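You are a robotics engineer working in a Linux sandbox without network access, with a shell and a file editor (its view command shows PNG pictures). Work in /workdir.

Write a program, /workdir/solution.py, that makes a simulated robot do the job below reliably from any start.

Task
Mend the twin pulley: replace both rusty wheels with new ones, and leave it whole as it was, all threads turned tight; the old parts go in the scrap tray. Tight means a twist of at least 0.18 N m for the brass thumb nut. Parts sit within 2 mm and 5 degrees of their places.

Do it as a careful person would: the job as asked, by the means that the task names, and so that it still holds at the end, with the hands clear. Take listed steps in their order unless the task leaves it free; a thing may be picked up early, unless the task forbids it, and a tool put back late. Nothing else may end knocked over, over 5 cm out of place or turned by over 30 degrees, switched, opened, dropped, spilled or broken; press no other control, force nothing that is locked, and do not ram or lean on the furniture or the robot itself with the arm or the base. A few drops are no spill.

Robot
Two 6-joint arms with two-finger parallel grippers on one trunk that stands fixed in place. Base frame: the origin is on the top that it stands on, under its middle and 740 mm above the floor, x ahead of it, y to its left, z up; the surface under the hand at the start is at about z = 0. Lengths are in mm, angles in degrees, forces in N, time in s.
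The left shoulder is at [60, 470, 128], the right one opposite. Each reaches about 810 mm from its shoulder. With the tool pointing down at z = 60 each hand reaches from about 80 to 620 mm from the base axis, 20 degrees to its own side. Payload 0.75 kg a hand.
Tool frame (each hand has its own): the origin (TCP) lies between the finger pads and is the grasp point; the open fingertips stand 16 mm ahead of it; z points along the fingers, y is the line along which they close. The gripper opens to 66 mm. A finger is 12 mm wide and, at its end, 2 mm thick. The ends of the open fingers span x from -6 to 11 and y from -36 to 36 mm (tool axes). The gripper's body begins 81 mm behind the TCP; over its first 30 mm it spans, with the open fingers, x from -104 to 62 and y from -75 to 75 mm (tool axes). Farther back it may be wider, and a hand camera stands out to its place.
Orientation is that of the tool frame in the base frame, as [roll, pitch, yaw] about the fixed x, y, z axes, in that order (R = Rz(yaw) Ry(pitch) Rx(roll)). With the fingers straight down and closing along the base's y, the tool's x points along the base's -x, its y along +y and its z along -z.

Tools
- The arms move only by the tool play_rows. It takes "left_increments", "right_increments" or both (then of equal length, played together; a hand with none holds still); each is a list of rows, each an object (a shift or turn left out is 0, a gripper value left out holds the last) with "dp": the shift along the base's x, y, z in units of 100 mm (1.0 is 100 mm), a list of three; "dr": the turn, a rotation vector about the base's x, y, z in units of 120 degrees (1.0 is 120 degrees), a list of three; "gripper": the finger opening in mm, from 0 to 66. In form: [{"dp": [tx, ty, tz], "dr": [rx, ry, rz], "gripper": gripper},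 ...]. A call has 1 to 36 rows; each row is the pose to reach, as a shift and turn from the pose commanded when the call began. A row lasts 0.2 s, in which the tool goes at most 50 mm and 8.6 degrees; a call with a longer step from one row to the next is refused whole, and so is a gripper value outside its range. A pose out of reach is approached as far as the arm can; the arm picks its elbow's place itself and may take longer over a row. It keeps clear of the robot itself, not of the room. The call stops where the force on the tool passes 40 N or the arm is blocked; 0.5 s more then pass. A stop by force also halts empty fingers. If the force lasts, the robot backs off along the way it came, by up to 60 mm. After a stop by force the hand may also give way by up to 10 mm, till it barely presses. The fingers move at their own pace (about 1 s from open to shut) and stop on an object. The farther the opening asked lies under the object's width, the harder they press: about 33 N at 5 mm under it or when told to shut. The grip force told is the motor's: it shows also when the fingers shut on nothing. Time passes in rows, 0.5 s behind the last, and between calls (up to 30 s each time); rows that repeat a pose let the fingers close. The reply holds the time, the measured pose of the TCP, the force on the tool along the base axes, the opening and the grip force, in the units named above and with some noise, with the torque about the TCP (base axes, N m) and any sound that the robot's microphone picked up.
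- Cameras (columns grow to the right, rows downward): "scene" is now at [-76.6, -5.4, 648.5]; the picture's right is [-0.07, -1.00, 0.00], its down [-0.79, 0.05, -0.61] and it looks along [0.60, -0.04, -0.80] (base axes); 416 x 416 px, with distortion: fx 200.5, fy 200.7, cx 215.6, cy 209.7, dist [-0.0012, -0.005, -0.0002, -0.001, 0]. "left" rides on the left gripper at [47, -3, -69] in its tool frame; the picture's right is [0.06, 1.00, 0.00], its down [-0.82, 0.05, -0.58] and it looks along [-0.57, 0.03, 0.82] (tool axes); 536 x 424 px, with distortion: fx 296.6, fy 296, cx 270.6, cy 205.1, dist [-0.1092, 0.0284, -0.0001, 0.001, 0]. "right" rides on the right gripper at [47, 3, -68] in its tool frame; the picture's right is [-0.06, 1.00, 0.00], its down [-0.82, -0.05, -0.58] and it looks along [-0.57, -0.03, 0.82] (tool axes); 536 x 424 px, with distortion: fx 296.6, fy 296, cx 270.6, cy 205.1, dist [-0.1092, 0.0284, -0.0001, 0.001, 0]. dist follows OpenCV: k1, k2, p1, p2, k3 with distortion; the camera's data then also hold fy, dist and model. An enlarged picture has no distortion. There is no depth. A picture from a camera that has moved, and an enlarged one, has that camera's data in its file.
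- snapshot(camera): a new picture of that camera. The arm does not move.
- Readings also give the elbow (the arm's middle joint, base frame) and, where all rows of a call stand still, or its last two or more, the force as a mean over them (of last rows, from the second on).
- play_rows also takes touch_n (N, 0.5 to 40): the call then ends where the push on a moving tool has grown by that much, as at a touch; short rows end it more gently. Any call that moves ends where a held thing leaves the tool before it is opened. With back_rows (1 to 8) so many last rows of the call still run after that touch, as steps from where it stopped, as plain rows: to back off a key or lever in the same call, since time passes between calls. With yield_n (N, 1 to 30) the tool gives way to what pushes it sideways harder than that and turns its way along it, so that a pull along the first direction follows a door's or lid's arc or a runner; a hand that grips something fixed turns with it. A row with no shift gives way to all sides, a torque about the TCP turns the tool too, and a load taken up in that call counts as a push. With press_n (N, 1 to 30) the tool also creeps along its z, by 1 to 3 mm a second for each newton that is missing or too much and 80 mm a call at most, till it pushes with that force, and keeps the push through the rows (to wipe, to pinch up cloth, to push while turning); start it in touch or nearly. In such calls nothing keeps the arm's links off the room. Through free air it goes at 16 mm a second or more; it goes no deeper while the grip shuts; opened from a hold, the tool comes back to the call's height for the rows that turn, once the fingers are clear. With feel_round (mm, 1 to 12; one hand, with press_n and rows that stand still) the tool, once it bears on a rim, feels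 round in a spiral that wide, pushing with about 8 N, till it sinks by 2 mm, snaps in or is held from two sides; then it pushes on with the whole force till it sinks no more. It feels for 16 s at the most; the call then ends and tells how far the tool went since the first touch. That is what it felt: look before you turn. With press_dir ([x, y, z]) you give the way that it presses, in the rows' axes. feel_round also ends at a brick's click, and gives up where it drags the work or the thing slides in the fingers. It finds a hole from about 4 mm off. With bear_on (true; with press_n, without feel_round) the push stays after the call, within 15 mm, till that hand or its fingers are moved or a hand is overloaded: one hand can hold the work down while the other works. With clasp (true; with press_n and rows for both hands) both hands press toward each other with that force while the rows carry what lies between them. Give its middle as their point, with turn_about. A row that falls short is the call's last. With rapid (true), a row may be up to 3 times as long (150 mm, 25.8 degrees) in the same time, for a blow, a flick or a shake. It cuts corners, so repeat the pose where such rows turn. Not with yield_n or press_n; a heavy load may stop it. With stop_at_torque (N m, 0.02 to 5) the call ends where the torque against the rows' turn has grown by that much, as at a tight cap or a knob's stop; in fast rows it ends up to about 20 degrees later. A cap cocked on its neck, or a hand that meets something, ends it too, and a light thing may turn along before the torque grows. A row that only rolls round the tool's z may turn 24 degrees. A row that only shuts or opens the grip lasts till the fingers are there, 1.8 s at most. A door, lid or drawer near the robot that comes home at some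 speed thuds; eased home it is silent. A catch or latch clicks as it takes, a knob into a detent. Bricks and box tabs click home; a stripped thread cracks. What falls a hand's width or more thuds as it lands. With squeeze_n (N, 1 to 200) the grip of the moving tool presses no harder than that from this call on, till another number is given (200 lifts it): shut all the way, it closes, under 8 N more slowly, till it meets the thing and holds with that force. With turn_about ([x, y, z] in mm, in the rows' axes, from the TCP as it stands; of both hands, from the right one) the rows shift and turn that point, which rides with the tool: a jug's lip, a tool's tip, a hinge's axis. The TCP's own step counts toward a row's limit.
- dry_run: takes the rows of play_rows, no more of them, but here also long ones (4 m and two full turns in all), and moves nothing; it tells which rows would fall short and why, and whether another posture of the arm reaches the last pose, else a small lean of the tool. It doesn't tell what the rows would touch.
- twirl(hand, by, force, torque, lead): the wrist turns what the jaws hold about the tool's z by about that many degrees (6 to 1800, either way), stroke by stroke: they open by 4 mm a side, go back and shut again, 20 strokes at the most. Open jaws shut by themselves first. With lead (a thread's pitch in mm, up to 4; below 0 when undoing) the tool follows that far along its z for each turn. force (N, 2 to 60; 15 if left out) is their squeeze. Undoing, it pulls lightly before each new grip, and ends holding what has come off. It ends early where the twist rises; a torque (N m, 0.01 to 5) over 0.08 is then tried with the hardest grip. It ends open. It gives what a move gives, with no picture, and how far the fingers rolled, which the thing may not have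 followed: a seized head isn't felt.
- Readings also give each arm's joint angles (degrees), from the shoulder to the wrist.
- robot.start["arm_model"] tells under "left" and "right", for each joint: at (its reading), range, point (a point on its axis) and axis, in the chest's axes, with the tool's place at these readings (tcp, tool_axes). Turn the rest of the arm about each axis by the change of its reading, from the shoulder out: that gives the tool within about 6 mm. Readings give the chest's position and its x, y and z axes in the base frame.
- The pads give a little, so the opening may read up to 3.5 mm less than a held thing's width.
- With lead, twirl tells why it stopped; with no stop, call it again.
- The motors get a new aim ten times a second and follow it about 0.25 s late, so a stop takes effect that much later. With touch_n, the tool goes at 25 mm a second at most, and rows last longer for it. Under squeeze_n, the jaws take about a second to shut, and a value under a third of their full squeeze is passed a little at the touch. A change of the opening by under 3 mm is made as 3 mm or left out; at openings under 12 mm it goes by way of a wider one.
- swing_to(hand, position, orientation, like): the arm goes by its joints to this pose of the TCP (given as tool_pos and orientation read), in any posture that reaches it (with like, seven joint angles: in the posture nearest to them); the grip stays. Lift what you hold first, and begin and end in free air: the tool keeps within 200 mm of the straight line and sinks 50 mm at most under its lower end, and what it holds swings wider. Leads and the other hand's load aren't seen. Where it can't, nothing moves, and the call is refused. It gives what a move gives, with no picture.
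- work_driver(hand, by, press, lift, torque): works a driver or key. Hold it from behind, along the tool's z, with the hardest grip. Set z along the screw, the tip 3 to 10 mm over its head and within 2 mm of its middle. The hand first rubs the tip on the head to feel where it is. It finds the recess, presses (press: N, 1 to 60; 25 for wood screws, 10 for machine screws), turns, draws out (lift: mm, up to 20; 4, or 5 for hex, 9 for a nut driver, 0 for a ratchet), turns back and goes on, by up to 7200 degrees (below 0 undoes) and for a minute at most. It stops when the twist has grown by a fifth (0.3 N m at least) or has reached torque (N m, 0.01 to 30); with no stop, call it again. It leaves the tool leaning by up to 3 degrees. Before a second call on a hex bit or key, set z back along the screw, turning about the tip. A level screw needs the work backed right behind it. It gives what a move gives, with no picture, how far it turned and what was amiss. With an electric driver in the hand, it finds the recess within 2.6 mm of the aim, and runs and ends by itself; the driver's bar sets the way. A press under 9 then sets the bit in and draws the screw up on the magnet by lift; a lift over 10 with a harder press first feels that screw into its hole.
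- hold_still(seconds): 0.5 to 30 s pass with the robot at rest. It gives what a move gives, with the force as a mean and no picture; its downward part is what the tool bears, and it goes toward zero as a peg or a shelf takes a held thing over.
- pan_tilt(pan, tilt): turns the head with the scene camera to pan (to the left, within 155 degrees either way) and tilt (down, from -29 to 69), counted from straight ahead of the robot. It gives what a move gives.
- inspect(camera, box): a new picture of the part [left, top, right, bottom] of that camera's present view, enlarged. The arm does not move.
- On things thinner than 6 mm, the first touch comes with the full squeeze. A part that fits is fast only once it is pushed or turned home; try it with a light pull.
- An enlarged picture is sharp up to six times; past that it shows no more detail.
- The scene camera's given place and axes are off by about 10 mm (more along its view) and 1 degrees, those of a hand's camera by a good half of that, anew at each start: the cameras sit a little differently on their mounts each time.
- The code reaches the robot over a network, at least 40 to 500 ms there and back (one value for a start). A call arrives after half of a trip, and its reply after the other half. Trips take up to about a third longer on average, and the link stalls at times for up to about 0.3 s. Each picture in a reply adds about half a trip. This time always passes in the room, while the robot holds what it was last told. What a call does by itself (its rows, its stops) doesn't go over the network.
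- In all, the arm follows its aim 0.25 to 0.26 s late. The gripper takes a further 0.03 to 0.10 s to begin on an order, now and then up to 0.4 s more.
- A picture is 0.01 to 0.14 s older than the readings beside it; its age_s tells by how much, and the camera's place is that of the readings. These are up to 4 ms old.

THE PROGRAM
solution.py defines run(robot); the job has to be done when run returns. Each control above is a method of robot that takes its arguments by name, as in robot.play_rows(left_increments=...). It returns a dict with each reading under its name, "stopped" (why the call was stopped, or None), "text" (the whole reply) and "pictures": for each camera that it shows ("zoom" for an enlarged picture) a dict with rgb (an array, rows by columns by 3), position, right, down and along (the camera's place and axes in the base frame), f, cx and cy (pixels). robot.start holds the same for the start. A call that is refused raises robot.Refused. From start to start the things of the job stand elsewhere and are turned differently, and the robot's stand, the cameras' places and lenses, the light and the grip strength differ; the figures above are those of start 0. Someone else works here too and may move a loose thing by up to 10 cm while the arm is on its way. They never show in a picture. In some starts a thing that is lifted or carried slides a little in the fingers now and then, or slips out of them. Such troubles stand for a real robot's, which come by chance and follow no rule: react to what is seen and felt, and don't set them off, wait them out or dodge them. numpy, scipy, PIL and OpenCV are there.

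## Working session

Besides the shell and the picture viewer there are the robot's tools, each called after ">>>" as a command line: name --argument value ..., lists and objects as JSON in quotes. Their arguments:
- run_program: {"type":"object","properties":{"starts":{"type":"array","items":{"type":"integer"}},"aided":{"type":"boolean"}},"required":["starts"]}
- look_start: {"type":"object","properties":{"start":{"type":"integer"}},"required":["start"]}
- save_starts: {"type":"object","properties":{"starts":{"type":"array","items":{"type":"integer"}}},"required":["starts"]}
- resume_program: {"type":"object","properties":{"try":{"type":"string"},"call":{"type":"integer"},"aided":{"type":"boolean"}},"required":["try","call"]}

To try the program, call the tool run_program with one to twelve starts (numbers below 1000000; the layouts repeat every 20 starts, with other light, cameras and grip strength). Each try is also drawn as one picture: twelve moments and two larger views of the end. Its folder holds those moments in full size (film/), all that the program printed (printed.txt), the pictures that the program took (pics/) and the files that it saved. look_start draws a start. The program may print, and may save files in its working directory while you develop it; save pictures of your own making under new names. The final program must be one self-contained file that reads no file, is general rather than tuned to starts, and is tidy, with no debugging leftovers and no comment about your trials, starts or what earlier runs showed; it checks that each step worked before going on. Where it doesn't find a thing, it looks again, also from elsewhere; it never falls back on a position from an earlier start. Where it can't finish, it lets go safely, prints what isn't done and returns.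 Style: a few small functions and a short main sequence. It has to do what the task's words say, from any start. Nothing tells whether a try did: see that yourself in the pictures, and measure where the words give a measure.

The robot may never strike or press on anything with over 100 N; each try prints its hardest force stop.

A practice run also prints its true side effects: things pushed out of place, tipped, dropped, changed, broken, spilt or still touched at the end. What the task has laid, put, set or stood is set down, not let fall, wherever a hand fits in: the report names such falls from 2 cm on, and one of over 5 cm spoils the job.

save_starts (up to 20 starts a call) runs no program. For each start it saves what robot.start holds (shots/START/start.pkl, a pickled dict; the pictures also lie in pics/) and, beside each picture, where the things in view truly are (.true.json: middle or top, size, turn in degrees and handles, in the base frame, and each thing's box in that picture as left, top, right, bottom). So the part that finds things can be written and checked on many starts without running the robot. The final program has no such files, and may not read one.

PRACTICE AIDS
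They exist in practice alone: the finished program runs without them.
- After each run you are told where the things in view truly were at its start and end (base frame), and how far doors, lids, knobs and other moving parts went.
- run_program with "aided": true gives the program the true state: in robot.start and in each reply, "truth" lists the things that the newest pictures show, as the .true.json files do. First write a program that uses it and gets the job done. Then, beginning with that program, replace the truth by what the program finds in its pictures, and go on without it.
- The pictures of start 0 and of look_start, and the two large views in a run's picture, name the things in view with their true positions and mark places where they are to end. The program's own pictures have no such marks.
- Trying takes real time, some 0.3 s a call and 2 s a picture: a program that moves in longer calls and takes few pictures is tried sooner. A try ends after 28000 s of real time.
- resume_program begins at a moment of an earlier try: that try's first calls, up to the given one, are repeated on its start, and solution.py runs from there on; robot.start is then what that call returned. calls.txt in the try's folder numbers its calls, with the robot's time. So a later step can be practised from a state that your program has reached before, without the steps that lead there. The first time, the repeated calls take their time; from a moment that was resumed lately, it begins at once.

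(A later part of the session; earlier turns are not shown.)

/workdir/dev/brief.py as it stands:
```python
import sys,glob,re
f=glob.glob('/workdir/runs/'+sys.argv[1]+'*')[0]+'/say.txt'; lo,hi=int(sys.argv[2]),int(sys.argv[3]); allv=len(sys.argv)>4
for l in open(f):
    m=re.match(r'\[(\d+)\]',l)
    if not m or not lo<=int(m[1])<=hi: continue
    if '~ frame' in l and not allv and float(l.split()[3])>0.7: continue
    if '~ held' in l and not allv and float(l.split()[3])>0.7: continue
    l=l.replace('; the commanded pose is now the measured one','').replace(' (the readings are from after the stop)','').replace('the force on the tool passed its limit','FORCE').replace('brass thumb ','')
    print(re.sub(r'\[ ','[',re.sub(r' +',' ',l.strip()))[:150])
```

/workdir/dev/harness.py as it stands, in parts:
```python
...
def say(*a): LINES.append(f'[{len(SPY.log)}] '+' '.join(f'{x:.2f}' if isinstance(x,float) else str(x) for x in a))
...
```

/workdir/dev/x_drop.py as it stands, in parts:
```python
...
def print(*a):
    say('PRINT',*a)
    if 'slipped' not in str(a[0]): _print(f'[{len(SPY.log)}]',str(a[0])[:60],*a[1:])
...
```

>>> run_program --starts '[186,188,190,192,194,196,110,129,154,167]' --aided true

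```text
start 186: the program ran to its end; ended at 1314 s after 934 calls; force stops 0; side effects: none; picture: runs/027_start186/film.png
truly, at the start (base frame, mm): new wheel middle [363.0, -149.0, 6.0], turned -42.0 degrees; new wheel middle [154.0, 27.0, 6.0], turned 163.0 degrees; pulley cover plate middle [340.0, 70.0, 53.0], turned -90.0 degrees; brass thumb nut middle [340.0, 70.0, 64.0], turned -90.0 degrees; rusty wheel middle [340.0, 110.0, 34.0], turned -90.0 degrees; rusty wheel middle [340.0, 30.0, 34.0], turned -90.0 degrees; scrap tray top [330.0, 380.0, 4.0], turned -90.0 degrees; leaflet middle [535.0, -43.0, 133.0], turned -89.0 degrees; scrap tray middle [330.0, 380.0, 14.0], turned -90.0 degrees
truly, at the end (base frame, mm): new wheel middle [340.0, 30.0, 34.0], turned -44.0 degrees; new wheel middle [340.0, 110.0, 34.0], turned 151.0 degrees; pulley cover plate middle [340.0, 70.0, 53.0], turned -90.0 degrees; brass thumb nut middle [340.0, 70.0, 63.0], turned -31.0 degrees; rusty wheel middle [329.0, 341.0, 10.0], turned -89.0 degrees; rusty wheel middle [330.0, 423.0, 10.0], turned -90.0 degrees; scrap tray top [330.0, 380.0, 4.0], turned -90.0 degrees; scrap tray middle [330.0, 380.0, 14.0], turned -90.0 degrees
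[400] the steel collar is not on its pin
[434] the steel collar is no longer under the hand
[461] the steel collar is nowhere to be seen
[497] the steel collar is nowhere to be seen
[557] the steel collar is no longer under the hand
[592] the steel collar is nowhere to be seen
[647] the steel collar slipped in the left hand
[932] the brass thumb nut is tightened with 0.34 N m

start 188: the program ran to its end; ended at 794 s after 623 calls; force stops 0; side effects: none; picture: runs/027_start188/film.png
truly, at the start (base frame, mm): new wheel middle [127.0, -79.0, 6.0], turned -118.0 degrees; new wheel middle [205.0, -298.0, 6.0], turned -138.0 degrees; pulley cover plate middle [240.0, -80.0, 53.0], turned -90.0 degrees; brass thumb nut middle [240.0, -80.0, 64.0], turned -90.0 degrees; rusty wheel middle [240.0, -40.0, 34.0], turned -90.0 degrees; rusty wheel middle [240.0, -120.0, 34.0], turned -90.0 degrees; scrap tray top [230.0, 230.0, 4.0], turned -90.0 degrees; leaflet middle [531.0, -79.0, 133.0], turned -102.0 degrees; scrap tray middle [230.0, 230.0, 14.0], turned -90.0 degrees
truly, at the end (base frame, mm): new wheel middle [240.0, -40.0, 34.0], turned -107.0 degrees; steel collar middle [240.0, -40.0, 44.0], turned -81.0 degrees; new wheel middle [240.0, -120.0, 34.0], turned -98.0 degrees; steel collar middle [240.0, -120.0, 44.0], turned -90.0 degrees; pulley cover plate middle [240.0, -80.0, 53.0], turned -90.0 degrees; brass thumb nut middle [240.0, -80.0, 63.0], turned -36.0 degrees; rusty wheel middle [228.0, 182.0, 10.0], turned -90.0 degrees; rusty wheel middle [227.0, 266.0, 10.0], turned -109.0 degrees; scrap tray top [226.0, 230.0, 4.0], turned -89.0 degrees; scrap tray middle [226.0, 230.0, 14.0], turned -89.0 degrees
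[621] the brass thumb nut is tightened with 0.34 N m

start 190: the program ran to its end; ended at 738 s after 615 calls; force stops 0; side effects: none; picture: runs/027_start190/film.png
truly, at the start (base frame, mm): new wheel middle [142.0, -340.0, 6.0], turned -57.0 degrees; new wheel middle [247.0, -269.0, 6.0], turned 62.0 degrees; pulley cover plate middle [190.0, -80.0, 53.0], turned -90.0 degrees; brass thumb nut middle [190.0, -80.0, 64.0], turned -90.0 degrees; rusty wheel middle [190.0, -40.0, 34.0], turned -90.0 degrees; rusty wheel middle [190.0, -120.0, 34.0], turned -90.0 degrees; scrap tray top [180.0, 230.0, 4.0], turned -90.0 degrees; leaflet middle [430.0, -180.0, 133.0], turned -89.0 degrees; scrap tray middle [180.0, 230.0, 14.0], turned -90.0 degrees
truly, at the end (base frame, mm): new wheel middle [190.0, -120.0, 34.0], turned -27.0 degrees; steel collar middle [190.0, -40.0, 44.0], turned -93.0 degrees; new wheel middle [190.0, -40.0, 34.0], turned 104.0 degrees; steel collar middle [190.0, -120.0, 44.0], turned -90.0 degrees; pulley cover plate middle [190.0, -80.0, 53.0], turned -90.0 degrees; brass thumb nut middle [190.0, -80.0, 63.0], turned -43.0 degrees; rusty wheel middle [173.0, 186.0, 10.0], turned -91.0 degrees; rusty wheel middle [174.0, 273.0, 10.0], turned 168.0 degrees; scrap tray top [175.0, 230.0, 4.0], turned -90.0 degrees; leaflet middle [430.0, -180.0, 133.0], turned -89.0 degrees; scrap tray middle [175.0, 230.0, 14.0], turned -90.0 degrees
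[613] the brass thumb nut is tightened with 0.38 N m

start 192: the program ran to its end; ended at 819 s after 667 calls; force stops 0; side effects: none; picture: runs/027_start192/film.png
truly, at the start (base frame, mm): new wheel middle [101.0, -112.0, 6.0], turned -149.0 degrees; new wheel middle [273.0, -162.0, 6.0], turned 130.0 degrees; pulley cover plate middle [340.0, 20.0, 53.0], turned -90.0 degrees; brass thumb nut middle [340.0, 20.0, 64.0], turned -90.0 degrees; rusty wheel middle [340.0, 60.0, 34.0], turned -90.0 degrees; rusty wheel middle [340.0, -20.0, 34.0], turned -90.0 degrees; scrap tray top [330.0, 330.0, 4.0], turned -90.0 degrees; scrap tray middle [330.0, 330.0, 14.0], turned -90.0 degrees; leaflet middle [601.0, 4.0, 133.0], turned -87.0 degrees
truly, at the end (base frame, mm): new wheel middle [340.0, 60.0, 34.0], turned -180.0 degrees; new wheel middle [340.0, -20.0, 34.0], turned 149.0 degrees; pulley cover plate middle [340.0, 20.0, 53.0], turned -90.0 degrees; brass thumb nut middle [340.0, 20.0, 63.0], turned -32.0 degrees; rusty wheel middle [335.0, 282.0, 10.0], turned -91.0 degrees; rusty wheel middle [332.0, 368.0, 10.0], turned -133.0 degrees; scrap tray top [329.0, 330.0, 4.0], turned -90.0 degrees; scrap tray middle [329.0, 330.0, 14.0], turned -90.0 degrees
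[294] the new wheel is no longer under the hand
[665] the brass thumb nut is tightened with 0.40 N m

start 194: the program ran to its end; ended at 1082 s after 675 calls; force stops 0; side effects: none; picture: runs/027_start194/film.png
truly, at the start (base frame, mm): new wheel middle [427.0, -78.0, 6.0], turned -41.0 degrees; new wheel middle [357.0, -310.0, 6.0], turned 60.0 degrees; pulley cover plate middle [290.0, -30.0, 53.0], turned -90.0 degrees; brass thumb nut middle [290.0, -30.0, 64.0], turned -90.0 degrees; rusty wheel middle [290.0, 10.0, 34.0], turned -90.0 degrees; rusty wheel middle [290.0, -70.0, 34.0], turned -90.0 degrees; scrap tray top [280.0, 280.0, 4.0], turned -90.0 degrees; leaflet middle [600.0, 42.0, 133.0], turned -84.0 degrees; scrap tray middle [280.0, 280.0, 14.0], turned -90.0 degrees
truly, at the end (base frame, mm): new wheel middle [290.0, 10.0, 34.0], turned -13.0 degrees; steel collar middle [290.0, 10.0, 44.0], turned -87.0 degrees; new wheel middle [290.0, -70.0, 34.0], turned 122.0 degrees; steel collar middle [290.0, -70.0, 44.0], turned -89.0 degrees; pulley cover plate middle [290.0, -30.0, 53.0], turned -90.0 degrees; brass thumb nut middle [290.0, -30.0, 63.0], turned -37.0 degrees; rusty wheel middle [276.0, 243.0, 10.0], turned -87.0 degrees; rusty wheel middle [275.0, 326.0, 10.0], turned -119.0 degrees; scrap tray top [277.0, 280.0, 4.0], turned -89.0 degrees; scrap tray middle [277.0, 280.0, 14.0], turned -89.0 degrees
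[673] the brass thumb nut is tightened with 0.40 N m

start 196: the program ran to its end; ended at 977 s after 682 calls; force stops 0; side effects: none; picture: runs/027_start196/film.png
truly, at the start (base frame, mm): new wheel middle [237.0, -496.0, 6.0], turned 118.0 degrees; new wheel middle [127.0, -296.0, 6.0], turned -162.0 degrees; pulley cover plate middle [140.0, -80.0, 53.0], turned -90.0 degrees; brass thumb nut middle [140.0, -80.0, 64.0], turned -90.0 degrees; rusty wheel middle [140.0, -40.0, 34.0], turned -90.0 degrees; rusty wheel middle [140.0, -120.0, 34.0], turned -90.0 degrees; scrap tray top [130.0, 230.0, 4.0], turned -90.0 degrees; leaflet middle [374.0, -108.0, 133.0], turned -89.0 degrees; scrap tray middle [130.0, 230.0, 14.0], turned -90.0 degrees
truly, at the end (base frame, mm): new wheel middle [140.0, -120.0, 34.0], turned -143.0 degrees; steel collar middle [140.0, -40.0, 44.0], turned -90.0 degrees; new wheel middle [140.0, -40.0, 34.0], turned -145.0 degrees; steel collar middle [140.0, -120.0, 44.0], turned -93.0 degrees; pulley cover plate middle [140.0, -80.0, 53.0], turned -90.0 degrees; brass thumb nut middle [140.0, -80.0, 63.0], turned -39.0 degrees; rusty wheel middle [125.0, 194.0, 10.0], turned -89.0 degrees; rusty wheel middle [127.0, 275.0, 10.0], turned -111.0 degrees; scrap tray top [127.0, 231.0, 4.0], turned -89.0 degrees; scrap tray middle [127.0, 231.0, 14.0], turned -89.0 degrees; leaflet middle [374.0, -108.0, 133.0], turned -89.0 degrees
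[229] the rusty wheel slipped in the right hand
[680] the brass thumb nut is tightened with 0.38 N m

start 110: the program ran to its end; ended at 747 s after 603 calls; force stops 0; side effects: none; picture: runs/027_start110/film.png
truly, at the start (base frame, mm): new wheel middle [142.0, -340.0, 6.0], turned -57.0 degrees; new wheel middle [247.0, -269.0, 6.0], turned 62.0 degrees; pulley cover plate middle [190.0, -80.0, 53.0], turned -90.0 degrees; brass thumb nut middle [190.0, -80.0, 64.0], turned -90.0 degrees; rusty wheel middle [190.0, -40.0, 34.0], turned -90.0 degrees; rusty wheel middle [190.0, -120.0, 34.0], turned -90.0 degrees; scrap tray top [180.0, 230.0, 4.0], turned -90.0 degrees; leaflet middle [430.0, -180.0, 133.0], turned -89.0 degrees; scrap tray middle [180.0, 230.0, 14.0], turned -90.0 degrees
truly, at the end (base frame, mm): new wheel middle [190.0, -120.0, 34.0], turned -17.0 degrees; steel collar middle [190.0, -40.0, 44.0], turned -91.0 degrees; new wheel middle [190.0, -40.0, 34.0], turned 105.0 degrees; steel collar middle [190.0, -120.0, 44.0], turned -101.0 degrees; pulley cover plate middle [190.0, -80.0, 53.0], turned -90.0 degrees; brass thumb nut middle [190.0, -80.0, 63.0], turned -41.0 degrees; rusty wheel middle [176.0, 182.0, 10.0], turned -89.0 degrees; rusty wheel middle [173.0, 272.0, 10.0], turned 171.0 degrees; scrap tray top [174.0, 230.0, 4.0], turned -89.0 degrees; leaflet middle [430.0, -180.0, 133.0], turned -89.0 degrees; scrap tray middle [174.0, 230.0, 14.0], turned -89.0 degrees
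[601] the brass thumb nut is tightened with 0.40 N m

start 129: the program ran to its end; ended at 789 s after 593 calls; force stops 0; side effects: none; picture: runs/027_start129/film.png
truly, at the start (base frame, mm): new wheel middle [328.0, -219.0, 6.0], turned 74.0 degrees; new wheel middle [260.0, -307.0, 6.0], turned 51.0 degrees; pulley cover plate middle [340.0, -30.0, 53.0], turned -90.0 degrees; brass thumb nut middle [340.0, -30.0, 64.0], turned -90.0 degrees; rusty wheel middle [340.0, 10.0, 34.0], turned -90.0 degrees; rusty wheel middle [340.0, -70.0, 34.0], turned -90.0 degrees; scrap tray top [330.0, 280.0, 4.0], turned -90.0 degrees; leaflet middle [601.0, -37.0, 133.0], turned -100.0 degrees; scrap tray middle [330.0, 280.0, 14.0], turned -90.0 degrees
truly, at the end (base frame, mm): new wheel middle [340.0, 10.0, 34.0], turned 128.0 degrees; steel collar middle [340.0, 10.0, 44.0], turned -87.0 degrees; new wheel middle [340.0, -70.0, 34.0], turned 104.0 degrees; steel collar middle [340.0, -70.0, 44.0], turned -86.0 degrees; pulley cover plate middle [340.0, -30.0, 53.0], turned -90.0 degrees; brass thumb nut middle [340.0, -30.0, 63.0], turned -40.0 degrees; rusty wheel middle [327.0, 242.0, 10.0], turned -87.0 degrees; rusty wheel middle [328.0, 322.0, 10.0], turned -132.0 degrees; scrap tray top [327.0, 280.0, 4.0], turned -89.0 degrees; scrap tray middle [327.0, 280.0, 14.0], turned -89.0 degrees
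[591] the brass thumb nut is tightened with 0.39 N m

start 154: the program ran to its end; ended at 740 s after 598 calls; force stops 0; side effects: none; picture: runs/027_start154/film.png
truly, at the start (base frame, mm): new wheel middle [427.0, -78.0, 6.0], turned -41.0 degrees; new wheel middle [357.0, -310.0, 6.0], turned 60.0 degrees; pulley cover plate middle [290.0, -30.0, 53.0], turned -90.0 degrees; brass thumb nut middle [290.0, -30.0, 64.0], turned -90.0 degrees; rusty wheel middle [290.0, 10.0, 34.0], turned -90.0 degrees; rusty wheel middle [290.0, -70.0, 34.0], turned -90.0 degrees; scrap tray top [280.0, 280.0, 4.0], turned -90.0 degrees; scrap tray middle [280.0, 280.0, 14.0], turned -90.0 degrees; leaflet middle [600.0, 42.0, 133.0], turned -84.0 degrees
truly, at the end (base frame, mm): new wheel middle [290.0, 10.0, 34.0], turned -12.0 degrees; steel collar middle [290.0, 10.0, 44.0], turned -78.0 degrees; new wheel middle [290.0, -70.0, 34.0], turned 120.0 degrees; steel collar middle [290.0, -70.0, 44.0], turned -93.0 degrees; pulley cover plate middle [290.0, -30.0, 53.0], turned -90.0 degrees; brass thumb nut middle [290.0, -30.0, 63.0], turned -34.0 degrees; rusty wheel middle [279.0, 240.0, 10.0], turned -91.0 degrees; rusty wheel middle [281.0, 325.0, 10.0], turned -121.0 degrees; scrap tray top [280.0, 280.0, 4.0], turned -90.0 degrees; scrap tray middle [280.0, 280.0, 14.0], turned -90.0 degrees
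[596] the brass thumb nut is tightened with 0.36 N m

start 167: the program ran to its end; ended at 991 s after 669 calls; force stops 0; side effects: none; picture: runs/027_start167/film.png
truly, at the start (base frame, mm): new wheel middle [260.0, -345.0, 6.0], turned 161.0 degrees; new wheel middle [252.0, -155.0, 6.0], turned -140.0 degrees; pulley cover plate middle [290.0, 20.0, 53.0], turned -90.0 degrees; brass thumb nut middle [290.0, 20.0, 64.0], turned -90.0 degrees; rusty wheel middle [290.0, 60.0, 34.0], turned -90.0 degrees; rusty wheel middle [290.0, -20.0, 34.0], turned -90.0 degrees; scrap tray top [280.0, 330.0, 4.0], turned -90.0 degrees; leaflet middle [484.0, 54.0, 133.0], turned -90.0 degrees; scrap tray middle [280.0, 330.0, 14.0], turned -90.0 degrees
truly, at the end (base frame, mm): new wheel middle [290.0, -20.0, 34.0], turned -137.0 degrees; new wheel middle [290.0, 60.0, 34.0], turned -129.0 degrees; steel collar middle [290.0, -20.0, 44.0], turned -103.0 degrees; pulley cover plate middle [290.0, 20.0, 53.0], turned -90.0 degrees; brass thumb nut middle [290.0, 20.0, 63.0], turned -48.0 degrees; rusty wheel middle [283.0, 279.0, 10.0], turned -88.0 degrees; rusty wheel middle [284.0, 361.0, 10.0], turned -94.0 degrees; scrap tray top [280.0, 330.0, 4.0], turned -90.0 degrees; scrap tray middle [280.0, 330.0, 14.0], turned -90.0 degrees
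[388] the steel collar is no longer under the hand
[498] the brass thumb nut slipped in the left hand
[667] the brass thumb nut is tightened with 0.35 N m
```

```bash
cd /workdir && python3 dev/brief.py 027_start186 365 470 all | cut -c1-220
```

```text
[367] take steel collar 20.90 [4.8 0.2 17.2] [-0.2 0.3 0.9]
[370] ~ held 0.68 [1.4 -0.1 -1.7] [-0. 1.8 0. ]
[370] ~ frame 0.94 [-0.6 -0.9 0.1] [-0.1 -0.1 -0. ]
[372] ~ held 0.74 [0.1 -0.2 -0.3] [-0.1 0.1 0. ]
[372] ~ frame 0.96 [-0.3 -0.1 -0. ] [0. -0. 0.]
[372] line [1. -0.4] 4.10 0.41
[374] ~ held 0.78 [0.2 0. -0.4] [-0.2 0. 0. ]
[374] ~ frame 0.97 [-0.1 -0.2 0. ] [-0. 0.1 0. ]
[374] line [-1.1 0.8] 3.29 0.47
[376] ~ held 0.82 [0.3 0. -0.2] [-0.1 -0.7 -0. ]
[376] ~ frame 0.95 [0. 0.3 -0.3] [0. -0. -0.]
[376] line [1.6 -1.8] 3.01 0.55
[378] ~ held 0.80 [0.2 -0.1 -0.3] [-0.2 -0.2 -0. ]
[378] ~ frame 0.94 [0. -0.1 -0.1] [0. -0. 0.]
[378] line [-1.4 1.1] 3.04 1.29
[380] ~ held 0.88 [0.1 0. -0.1] [-0.2 -0.2 -0. ]
[380] ~ frame 0.94 [0.1 0.1 0. ] [0. 0. -0.]
[380] line [-1.4 1.1] 3.04 1.50
[382] ~ held 0.86 [0.1 -0. -0.2] [-0.2 -0.1 -0. ]
[382] ~ frame 0.94 [0.1 -0.1 0. ] [-0. 0. -0.]
[382] line [0.3 1.2] 2.74 1.88
[384] ~ held 0.84 [0.2 0.3 -0.1] [-0.1 -0.3 0. ]
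[384] ~ frame 0.95 [-0.1 0.1 -0.1] [-0. -0. -0.]
[384] line [1.1 -0.8] 2.71 1.94
[386] ~ held 0.86 [-0. -0.4 0. ] [-0.1 -0.2 -0. ]
[386] ~ frame 0.96 [-0.1 -0.1 0.1] [0. -0. -0.]
[386] line [-0.3 -0.1] 2.94 2.12
[389] ~ held 0.76 [0. 0.4 0.1] [0. -0.2 0. ]
[389] ~ frame 0.96 [0.1 0.1 -0.1] [0. -0. 0.]
[389] enter [2.9 -0.2 -3.2] [-1.2 3.2 2.1]
[391] felt 10.80 [0.3 2.8 17.5]
[393] ~ held 0.68 [0.3 0.1 2.8] [-0. -1.8 -0. ]
[393] ~ frame 0.96 [-0.4 0.1 -0.3] [0. 0. 0.]
[393] slid [2.2 3.6 12.5] 2.70 [0.4 0.9 15.5]
[395] felt 0.96 [-0.7 2.8 11.9]
[397] ~ held 0.33 [-0.9 -0.1 -0.1] [-0. -0.3 -0. ]
[397] ~ frame 0.96 [0.2 0.4 0.5] [0. -0. -0.]
[397] slid [3.2 2.6 -0. ] 0.38 [-1. 2.5 12.8]
[400] ~ frame 0.97 [0.2 -0.4 0.2] [-0.1 -0.1 -0.1]
[400] ~ measure steel collar 0.37 [0. -0. -4.2] [0. 0.2 0. ]
[400] PRINT the steel collar is not on its pin
[403] ~ spot steel collar lost nothing
[422] ~ spot steel collar lost nothing
[425] ~ spot steel collar lost nothing
[427] ~ spot steel collar 0.80 [34.2 6. 42.6] [10.3 -21.6 0.5]
[427] seen [344.1 101.6 42.6] 23.90 [([343.0, 113.0, 56.0], 50), ([340.0, 30.0, 44.0], 0)]
[429] ~ spot steel collar 0.59 [-1.4 -1.4 6.5] [-3.5 0.7 0. ]
[429] seen [341.6 105.2 47.7] 21.92 [([343.0, 113.0, 56.0], 50), ([340.0, 30.0, 44.0], 0)]
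[431] ~ spot steel collar 0.55 [0.3 0.1 4.1] [-0.9 0.4 -0. ]
[431] seen [341.2 106.4 51.6] 21.29 [([343.0, 113.0, 56.0], 50), ([340.0, 30.0, 44.0], 0)]
[434] ~ spot steel collar fallen nothing [([343.0, 113.0, 56.0], 50), ([340.0, 30.0, 44.0], 0)]
[434] PRINT the steel collar is no longer under the hand
[437] ~ spot steel collar lost nothing
[456] ~ spot steel collar lost nothing
[459] ~ spot steel collar lost nothing
[461] ~ spot steel collar lost nothing
[461] PRINT the steel collar is nowhere to be seen
```

```bash
cd /workdir && cat dev/brief.py dev/raw.py dev/show.py; ls runs/027_start186; ls runs/027_start186/pics | wc -l
```

```text
import sys,glob,re
f=glob.glob('/workdir/runs/'+sys.argv[1]+'*')[0]+'/say.txt'; lo,hi=int(sys.argv[2]),int(sys.argv[3]); allv=len(sys.argv)>4
for l in open(f):
    m=re.match(r'\[(\d+)\]',l)
    if not m or not lo<=int(m[1])<=hi: continue
    if '~ frame' in l and not allv and float(l.split()[3])>0.7: continue
    if '~ held' in l and not allv and float(l.split()[3])>0.7: continue
    l=l.replace('; the commanded pose is now the measured one','').replace(' (the readings are from after the stop)','').replace('the force on the tool passed its limit','FORCE').replace('brass thumb ','')
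    print(re.sub(r'\[ ','[',re.sub(r' +',' ',l.strip()))[:150])
exec(open('/workdir/dev/lib.py').read())
np.set_printoptions(precision=1)
R=Run(sys.argv[1])
for a,b in zip(sys.argv[2::2],sys.argv[3::2]):
  for i in range(int(a),int(b)+1):
    n,k,r=R.log[i-1]
    if n!='play_rows': print(i,n,{a:b for a,b in k.items() if a!='camera'}, r.get('text','')[-0:0]); continue
    h='left' if 'left_increments' in k else 'right'; rows=k[h+'_increments']
    print(i,h[0],len(rows),'dp',np.array(rows[-1]['dp'])*100,'dr',np.array(rows[-1]['dr'])*120,'g',rows[0].get('gripper',''),'->',r[h+'_tool_pos'],r[h+'_orientation'][:2],'F',r[h+'_force'],'Tz',r[h+'_ft_torque'][2],'w',r[h+'_grip_width'],(r['stopped'] or '')[:40])
  print()
exec(open('/workdir/dev/lib.py').read())
# show.py run cols scale calls...
R=Run(sys.argv[1]); sheet([R.show(int(c),scale=float(sys.argv[3])) for c in sys.argv[4:]],'/workdir/dev/m.png',int(sys.argv[2]))
calls.txt
film
film.png
log.pkl
pics
printed.txt
say.txt
solution.py
640
```

```bash
cd /workdir && python3 dev/raw.py 027_start186 371 400 | cut -c1-200; python3 dev/show.py 027_start186 3 1 386 389 393 397 400 427
```

```text
371 l 5 dp [  1.1   6.  -20.6] dr [-3.5 -0.9  0.3] g  -> [337.0, 101.2, 78.7] [176.6, 2.9] F [0.6, -2.0, -0.2] Tz 0.03 w 20.9 
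372 snapshot {} 
373 l 2 dp [ 1.6 -0.   0.1] dr [-0.  -0.5 -0.1] g  -> [339.0, 100.4, 78.5] [176.2, 3.3] F [0.8, -2.5, -1.1] Tz 0.03 w 20.9 
374 snapshot {} 
375 l 2 dp [-1.9  0.4 -0.2] dr [0.1 0.5 0.1] g  -> [336.4, 103.3, 78.1] [176.9, 2.6] F [0.1, -0.7, -0.9] Tz -0.02 w 20.9 
376 snapshot {} 
377 l 2 dp [ 2.3 -1.9  0.3] dr [-0.5 -0.7 -0.1] g  -> [338.8, 101.6, 78.4] [176.4, 3.3] F [0.9, -1.1, -0.6] Tz 0.04 w 20.9 
378 snapshot {} 
379 l 2 dp [-1.6  0.3 -0.2] dr [0.1 0.5 0.1] g  -> [339.2, 101.0, 78.8] [176.3, 3.5] F [2.4, -2.0, -0.7] Tz 0.0 w 20.9 
380 snapshot {} 
381 l 2 dp [-1.   0.9 -0.1] dr [0.2 0.3 0. ] g  -> [337.7, 101.2, 78.6] [176.7, 3.5] F [1.3, -2.4, 0.1] Tz 0.04 w 20.9 
382 snapshot {} 
383 l 2 dp [ 0.7  1.  -0. ] dr [ 0.3 -0.2 -0.1] g  -> [336.8, 103.4, 78.6] [177.0, 3.0] F [0.3, -0.2, -0.4] Tz 0.05 w 20.9 
384 snapshot {} 
385 l 2 dp [ 1.4 -1.2  0.1] dr [-0.3 -0.4 -0.1] g  -> [338.4, 102.4, 79.0] [176.5, 3.2] F [1.2, -2.2, -0.1] Tz 0.0 w 20.9 
386 snapshot {} 
387 l 2 dp [-0.1 -5.7 -2.7] dr [ 1.9 -0.7  0.4] g  -> [341.2, 100.8, 82.1] [175.2, 1.8] F [-2.3, 2.1, -1.5] Tz -0.03 w 20.9 
388 l 2 dp [ -0.7   1.  -11.7] dr [1.2 0.8 0. ] g  -> [340.3, 101.5, 72.4] [176.1, 0.7] F [-1.2, 3.2, 2.1] Tz -0.04 w 20.9 
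389 snapshot {} 
390 l 5 dp [ -6.3   3.  -17.3] dr [ 0.3  0.6 -0.1] g  -> [340.6, 100.4, 70.8] [175.2, 1.7] F [-0.6, 3.4, 17.2] Tz 0.0 w 20.9 
391 l 2 dp [-0.4  0.5 -4.2] dr [ 0.4  0.3 -0. ] g  -> [340.6, 99.7, 68.6] [175.2, 1.7] F [0.3, 2.8, 17.5] Tz 0.01 w 20.9 
392 l 2 dp [ 0.3 -0.3  2.1] dr [-0.2 -0.2 -0. ] g  -> [340.5, 99.6, 68.5] [175.2, 1.7] F [0.4, 0.9, 15.5] Tz 0.03 w 20.9 
393 snapshot {} 
394 l 5 dp [ 0.7 -3.7 -6.6] dr [1.6 0.  1.2] g  -> [340.1, 98.1, 55.7] [175.7, -0.2] F [-0.2, 2.9, 10.7] Tz -0.06 w 17.5 
395 l 2 dp [-0.2  0.3 -2.4] dr [ 0.2  0.2 -0. ] g  -> [340.0, 98.1, 55.5] [175.9, -0.4] F [-0.7, 2.8, 11.9] Tz -0.01 w 17.5 
396 l 2 dp [-0.3  0.3 -0. ] dr [0.1 0.1 0. ] g  -> [339.8, 98.0, 55.5] [175.9, -0.4] F [-1.0, 2.5, 12.8] Tz 0.02 w 17.5 
397 snapshot {} 
398 l 1 dp [0. 0. 0.] dr [0. 0. 0.] g 39.0 -> [340.9, 98.5, 56.3] [175.5, -0.5] F [0.8, -0.3, 0.8] Tz -0.04 w 39.5 
399 l 3 dp [ 2.6 -2.2 44.5] dr [-1.3 -1.2 -0.3] g  -> [336.5, 100.1, 75.8] [176.7, -1.8] F [0.3, 0.6, -1.2] Tz 0.04 w 39.5 
400 snapshot {} 
```

View /workdir/dev/m.png

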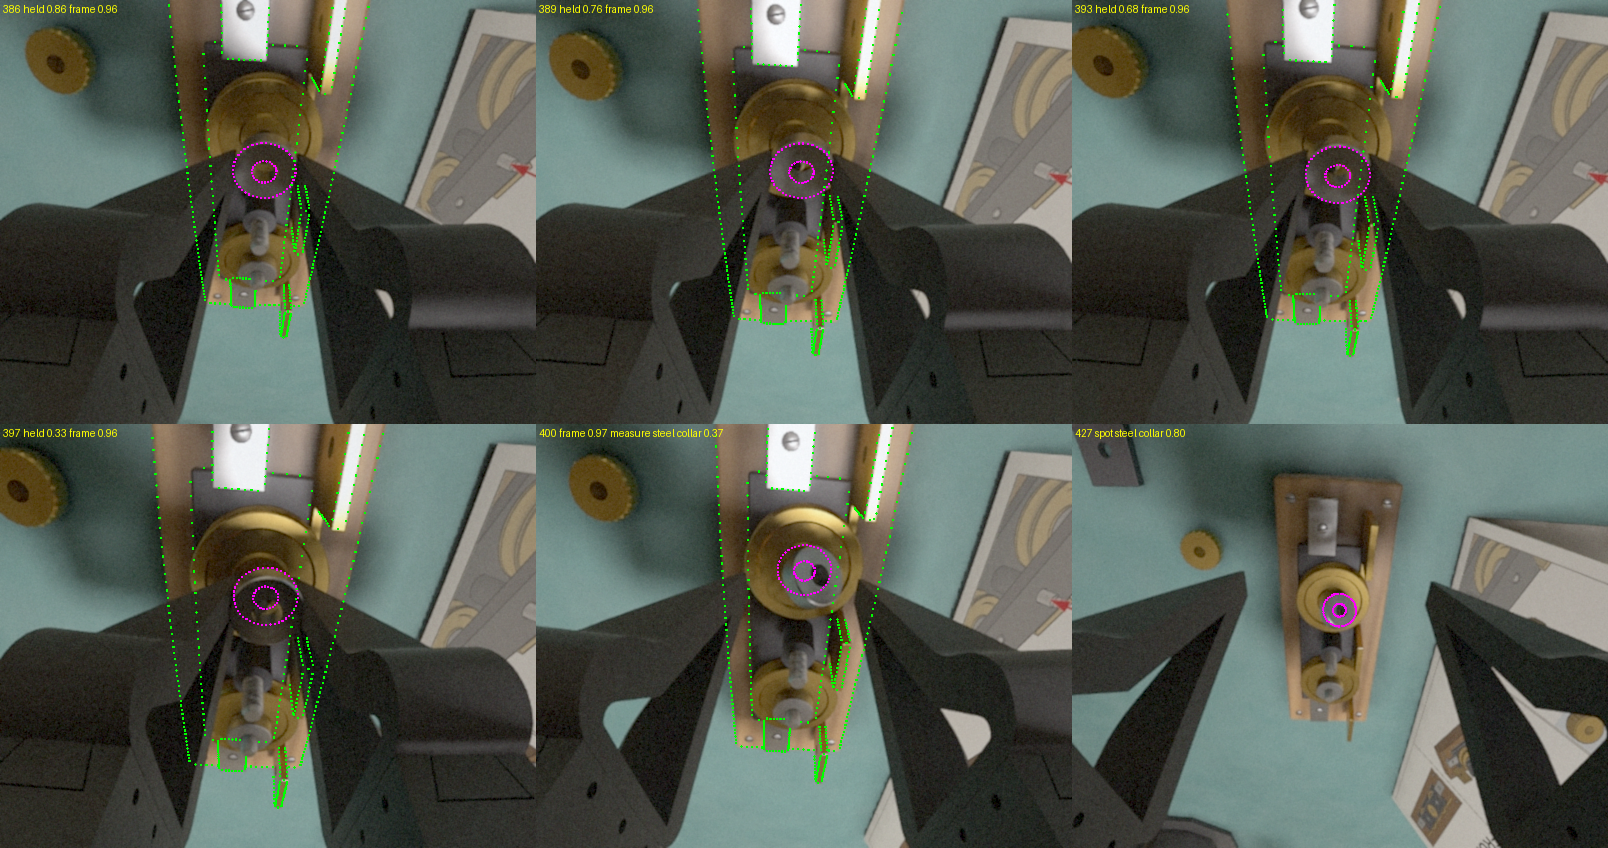

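```bash
cd /workdir && cat > dev/s1.py <<'EOF'
import glob,re,sys,numpy as np
from collections import Counter
def nums(s): return [float(x) for x in re.findall(r'-?\d+\.?\d*',s)]
runs=sorted(glob.glob('runs/02[0-7]_*/say.txt'))
ent=[];slid=[];lens=Counter();last=[]
for f in runs:
    L=[l for l in open(f)]
    part=None;seq=[]
    for i,l in enumerate(L):
        w=l.split()
        if len(w)<2: continue
        if w[1]=='take': part=' '.join(w[2:4])
        if w[1]=='line': seq.append(nums(l)[1:])
        elif w[1]!='~' and seq:
            lens[(w[1]=='enter',len(seq))]+=1
            if len(seq)==8: last.append((f[5:17],w[0],w[1],part,seq[-1]))
            seq=[]
        if w[1]=='enter':
            v=nums(l)[1:]
            if v[2]<(-1.2 if 'brass' in part else -2): ent.append((np.hypot(*v[:2]),f[5:17],w[0],part,v))
        if w[1]=='slid':
            v=nums(l)[1:]; slid.append((np.hypot(*v[:2]),f[5:17],w[0],part,v))
print(sorted(lens.items()))
print(len(ent),np.percentile([e[0] for e in ent],[50,90,97,99]))
for e in sorted(ent,reverse=True)[:14]: print(e)
print(len(slid),np.percentile([e[0] for e in slid],[50,90,97,99]))
for e in sorted(slid,reverse=True)[:12]: print(e)
print('high')
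for e in [e for e in slid if e[4][2]>3][:30]: print(e)
print('out of tries',len(last))
for e in last[:40]: print(e)
EOF
python3 dev/s1.py | cut -c1-170
```

```text
[((False, 1), 1195), ((False, 2), 677), ((False, 3), 192), ((False, 4), 67), ((False, 5), 19), ((False, 6), 5), ((False, 7), 3), ((False, 8), 2), ((True, 1), 43), ((True,
266 [0.50990195 1.3        1.55541917 2.39849132]
(np.float64(2.9068883707497264), '027_start186', '[389]', 'steel collar', [2.9, -0.2, -3.2, -1.2, 3.2, 2.1])
(np.float64(2.545584412271571), '020_start140', '[527]', 'steel collar', [-1.8, -1.8, -2.1, -2.5, -3.0, 6.8])
(np.float64(2.4698178070456938), '026_start185', '[469]', 'steel collar', [-2.3, 0.9, -2.1, -0.5, 0.4, 3.6])
(np.float64(2.360084744241189), '025_start101', '[362]', 'steel collar', [1.4, 1.9, -2.2, 0.2, 0.8, 1.4])
(np.float64(2.1095023109728985), '026_start190', '[710]', 'steel collar', [-0.2, -2.1, -2.5, -0.5, 0.1, 6.2])
(np.float64(2.1095023109728985), '025_start165', '[458]', 'brass thumb', [-0.2, 2.1, -3.8, -0.2, -0.3, 0.7])
(np.float64(1.7691806012954132), '020_start146', '[468]', 'steel collar', [-1.3, 1.2, -2.3, -0.9, 0.8, 5.7])
(np.float64(1.61245154965971), '026_start187', '[636]', 'steel collar', [-0.2, 1.6, -3.6, -0.4, -0.6, 0.9])
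(np.float64(1.5524174696260025), '027_start192', '[419]', 'steel collar', [0.4, 1.5, -6.4, -0.3, 0.0, 1.4])
(np.float64(1.5524174696260025), '025_start131', '[488]', 'cover plate', [-0.4, -1.5, -6.9, 0.8, 1.4, -1.2])
(np.float64(1.5297058540778354), '025_start183', '[408]', 'cover plate', [0.3, -1.5, -3.8, -0.1, 0.5, -2.7])
(np.float64(1.5132745950421556), '020_start149', '[494]', 'cover plate', [-0.2, -1.5, -3.0, -0.9, -0.6, -2.3])
(np.float64(1.5), '026_start192', '[697]', 'steel collar', [-0.0, 1.5, -8.3, -0.9, -1.1, -0.1])
(np.float64(1.4422205101855956), '020_start154', '[386]', 'steel collar', [-0.8, -1.2, -2.6, -0.9, -1.3, 3.9])
235 [0.63245553 1.87150936 2.40208243 3.37523339]
(np.float64(4.219004621945797), '027_start186', '[393]', 'steel collar', [2.2, 3.6, 12.5, 2.7, 0.4, 0.9, 15.5])
(np.float64(4.123105625617661), '027_start186', '[397]', 'steel collar', [3.2, 2.6, -0.0, 0.38, -1.0, 2.5, 12.8])
(np.float64(3.413209633175202), '025_start131', '[355]', 'steel collar', [3.4, 0.3, 1.0, 1.72, -2.7, -4.7, 12.7])
(np.float64(3.3015148038438356), '022_start167', '[416]', 'steel collar', [3.3, 0.1, 2.9, 4.62, -1.8, 0.2, 14.8])
(np.float64(2.4186773244895647), '025_start100', '[395]', 'steel collar', [2.4, 0.3, -1.1, 1.32, -0.8, -2.1, 0.2])
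(np.float64(2.4186773244895647), '020_start142', '[475]', 'steel collar', [2.4, 0.3, -2.5, 0.15, 2.7, 5.6, 2.8])
(np.float64(2.408318915758459), '026_start189', '[632]', 'steel collar', [2.4, -0.2, -0.6, 0.74, -0.1, -0.2, 1.5])
(np.float64(2.4020824298928627), '027_start154', '[379]', 'steel collar', [2.4, -0.1, -1.1, 0.18, -0.9, -1.3, 0.0])
(np.float64(2.4020824298928627), '022_start167', '[383]', 'steel collar', [2.4, 0.1, -1.6, 0.71, 2.4, 5.1, 2.9])
(np.float64(2.2561028345356955), '027_start129', '[373]', 'steel collar', [2.2, 0.5, -3.0, 0.88, -1.9, -3.1, 13.8])
(np.float64(2.220360331117452), '020_start148', '[633]', 'steel collar', [2.2, 0.3, -1.0, 2.06, 1.0, 3.2, 2.1])
(np.float64(2.2), '020_start147', '[486]', 'steel collar', [2.2, -0.0, -1.5, 0.15, -0.2, -0.7, 1.2])
high
(np.float64(1.7), '020_start146', '[472]', 'steel collar', [1.7, 0.0, 7.1, 5.55, -0.5, -1.2, 8.4])
(np.float64(0.9), '020_start148', '[599]', 'steel collar', [0.9, -0.0, 7.8, 4.66, 0.8, 2.5, 5.5])
(np.float64(1.0), '022_start167', '[412]', 'steel collar', [1.0, -0.0, 6.8, 0.51, -0.6, 2.9, 13.1])
(np.float64(0.1414213562373095), '025_start100', '[357]', 'steel collar', [-0.1, -0.1, 8.8, 4.11, -3.6, -4.0, 8.7])
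(np.float64(1.2), '025_start129', '[371]', 'steel collar', [1.2, 0.0, 7.3, 3.64, 0.3, 0.6, 7.0])
(np.float64(2.0), '025_start131', '[349]', 'steel collar', [2.0, -0.0, 5.4, 0.45, -1.6, -2.6, 12.8])
(np.float64(1.2041594578792294), '025_start131', '[353]', 'steel collar', [1.2, 0.1, 4.6, 2.46, -2.4, -2.4, 17.0])
(np.float64(1.3038404810405297), '025_start154', '[369]', 'steel collar', [1.3, -0.1, 4.3, 3.33, 0.9, 4.1, 6.2])
(np.float64(1.1), '026_start185', '[473]', 'steel collar', [1.1, 0.0, 8.0, 4.41, 2.0, -3.8, 4.2])
(np.float64(4.219004621945797), '027_start186', '[393]', 'steel collar', [2.2, 3.6, 12.5, 2.7, 0.4, 0.9, 15.5])
(np.float64(1.6031219541881399), '027_start196', '[391]', 'steel collar', [1.6, -0.1, 5.1, 4.1, 0.4, 3.9, 6.9])
out of tries 10
('020_start144', '[615]', 'enter', 'cover plate', [-0.2, 0.0, 6.52, 0.2])
('020_start145', '[438]', 'enter', 'new wheel', [-0.6, 0.5, 4.66, 2.5])
('020_start146', '[192]', 'felt', 'cover plate', [-1.0, 1.3, 8.59, 0.71])
('020_start146', '[440]', 'enter', 'steel collar', [0.8, -0.3, 4.28, 0.56])
('020_start148', '[595]', 'enter', 'steel collar', [-0.3, -0.3, 4.05, 1.01])
('020_start154', '[520]', 'felt', 'cover plate', [1.9, -0.1, 4.87, 1.01])
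('025_start165', '[458]', 'enter', 'brass thumb', [0.4, 0.8, 3.08, 0.66])
('026_start189', '[730]', 'enter', 'brass thumb', [-0.1, 0.1, 3.11, 0.92])
('027_start129', '[331]', 'enter', 'new wheel', [-0.5, 0.7, 5.25, 0.8])
('027_start186', '[389]', 'enter', 'steel collar', [-0.3, -0.1, 2.94, 2.12])
```

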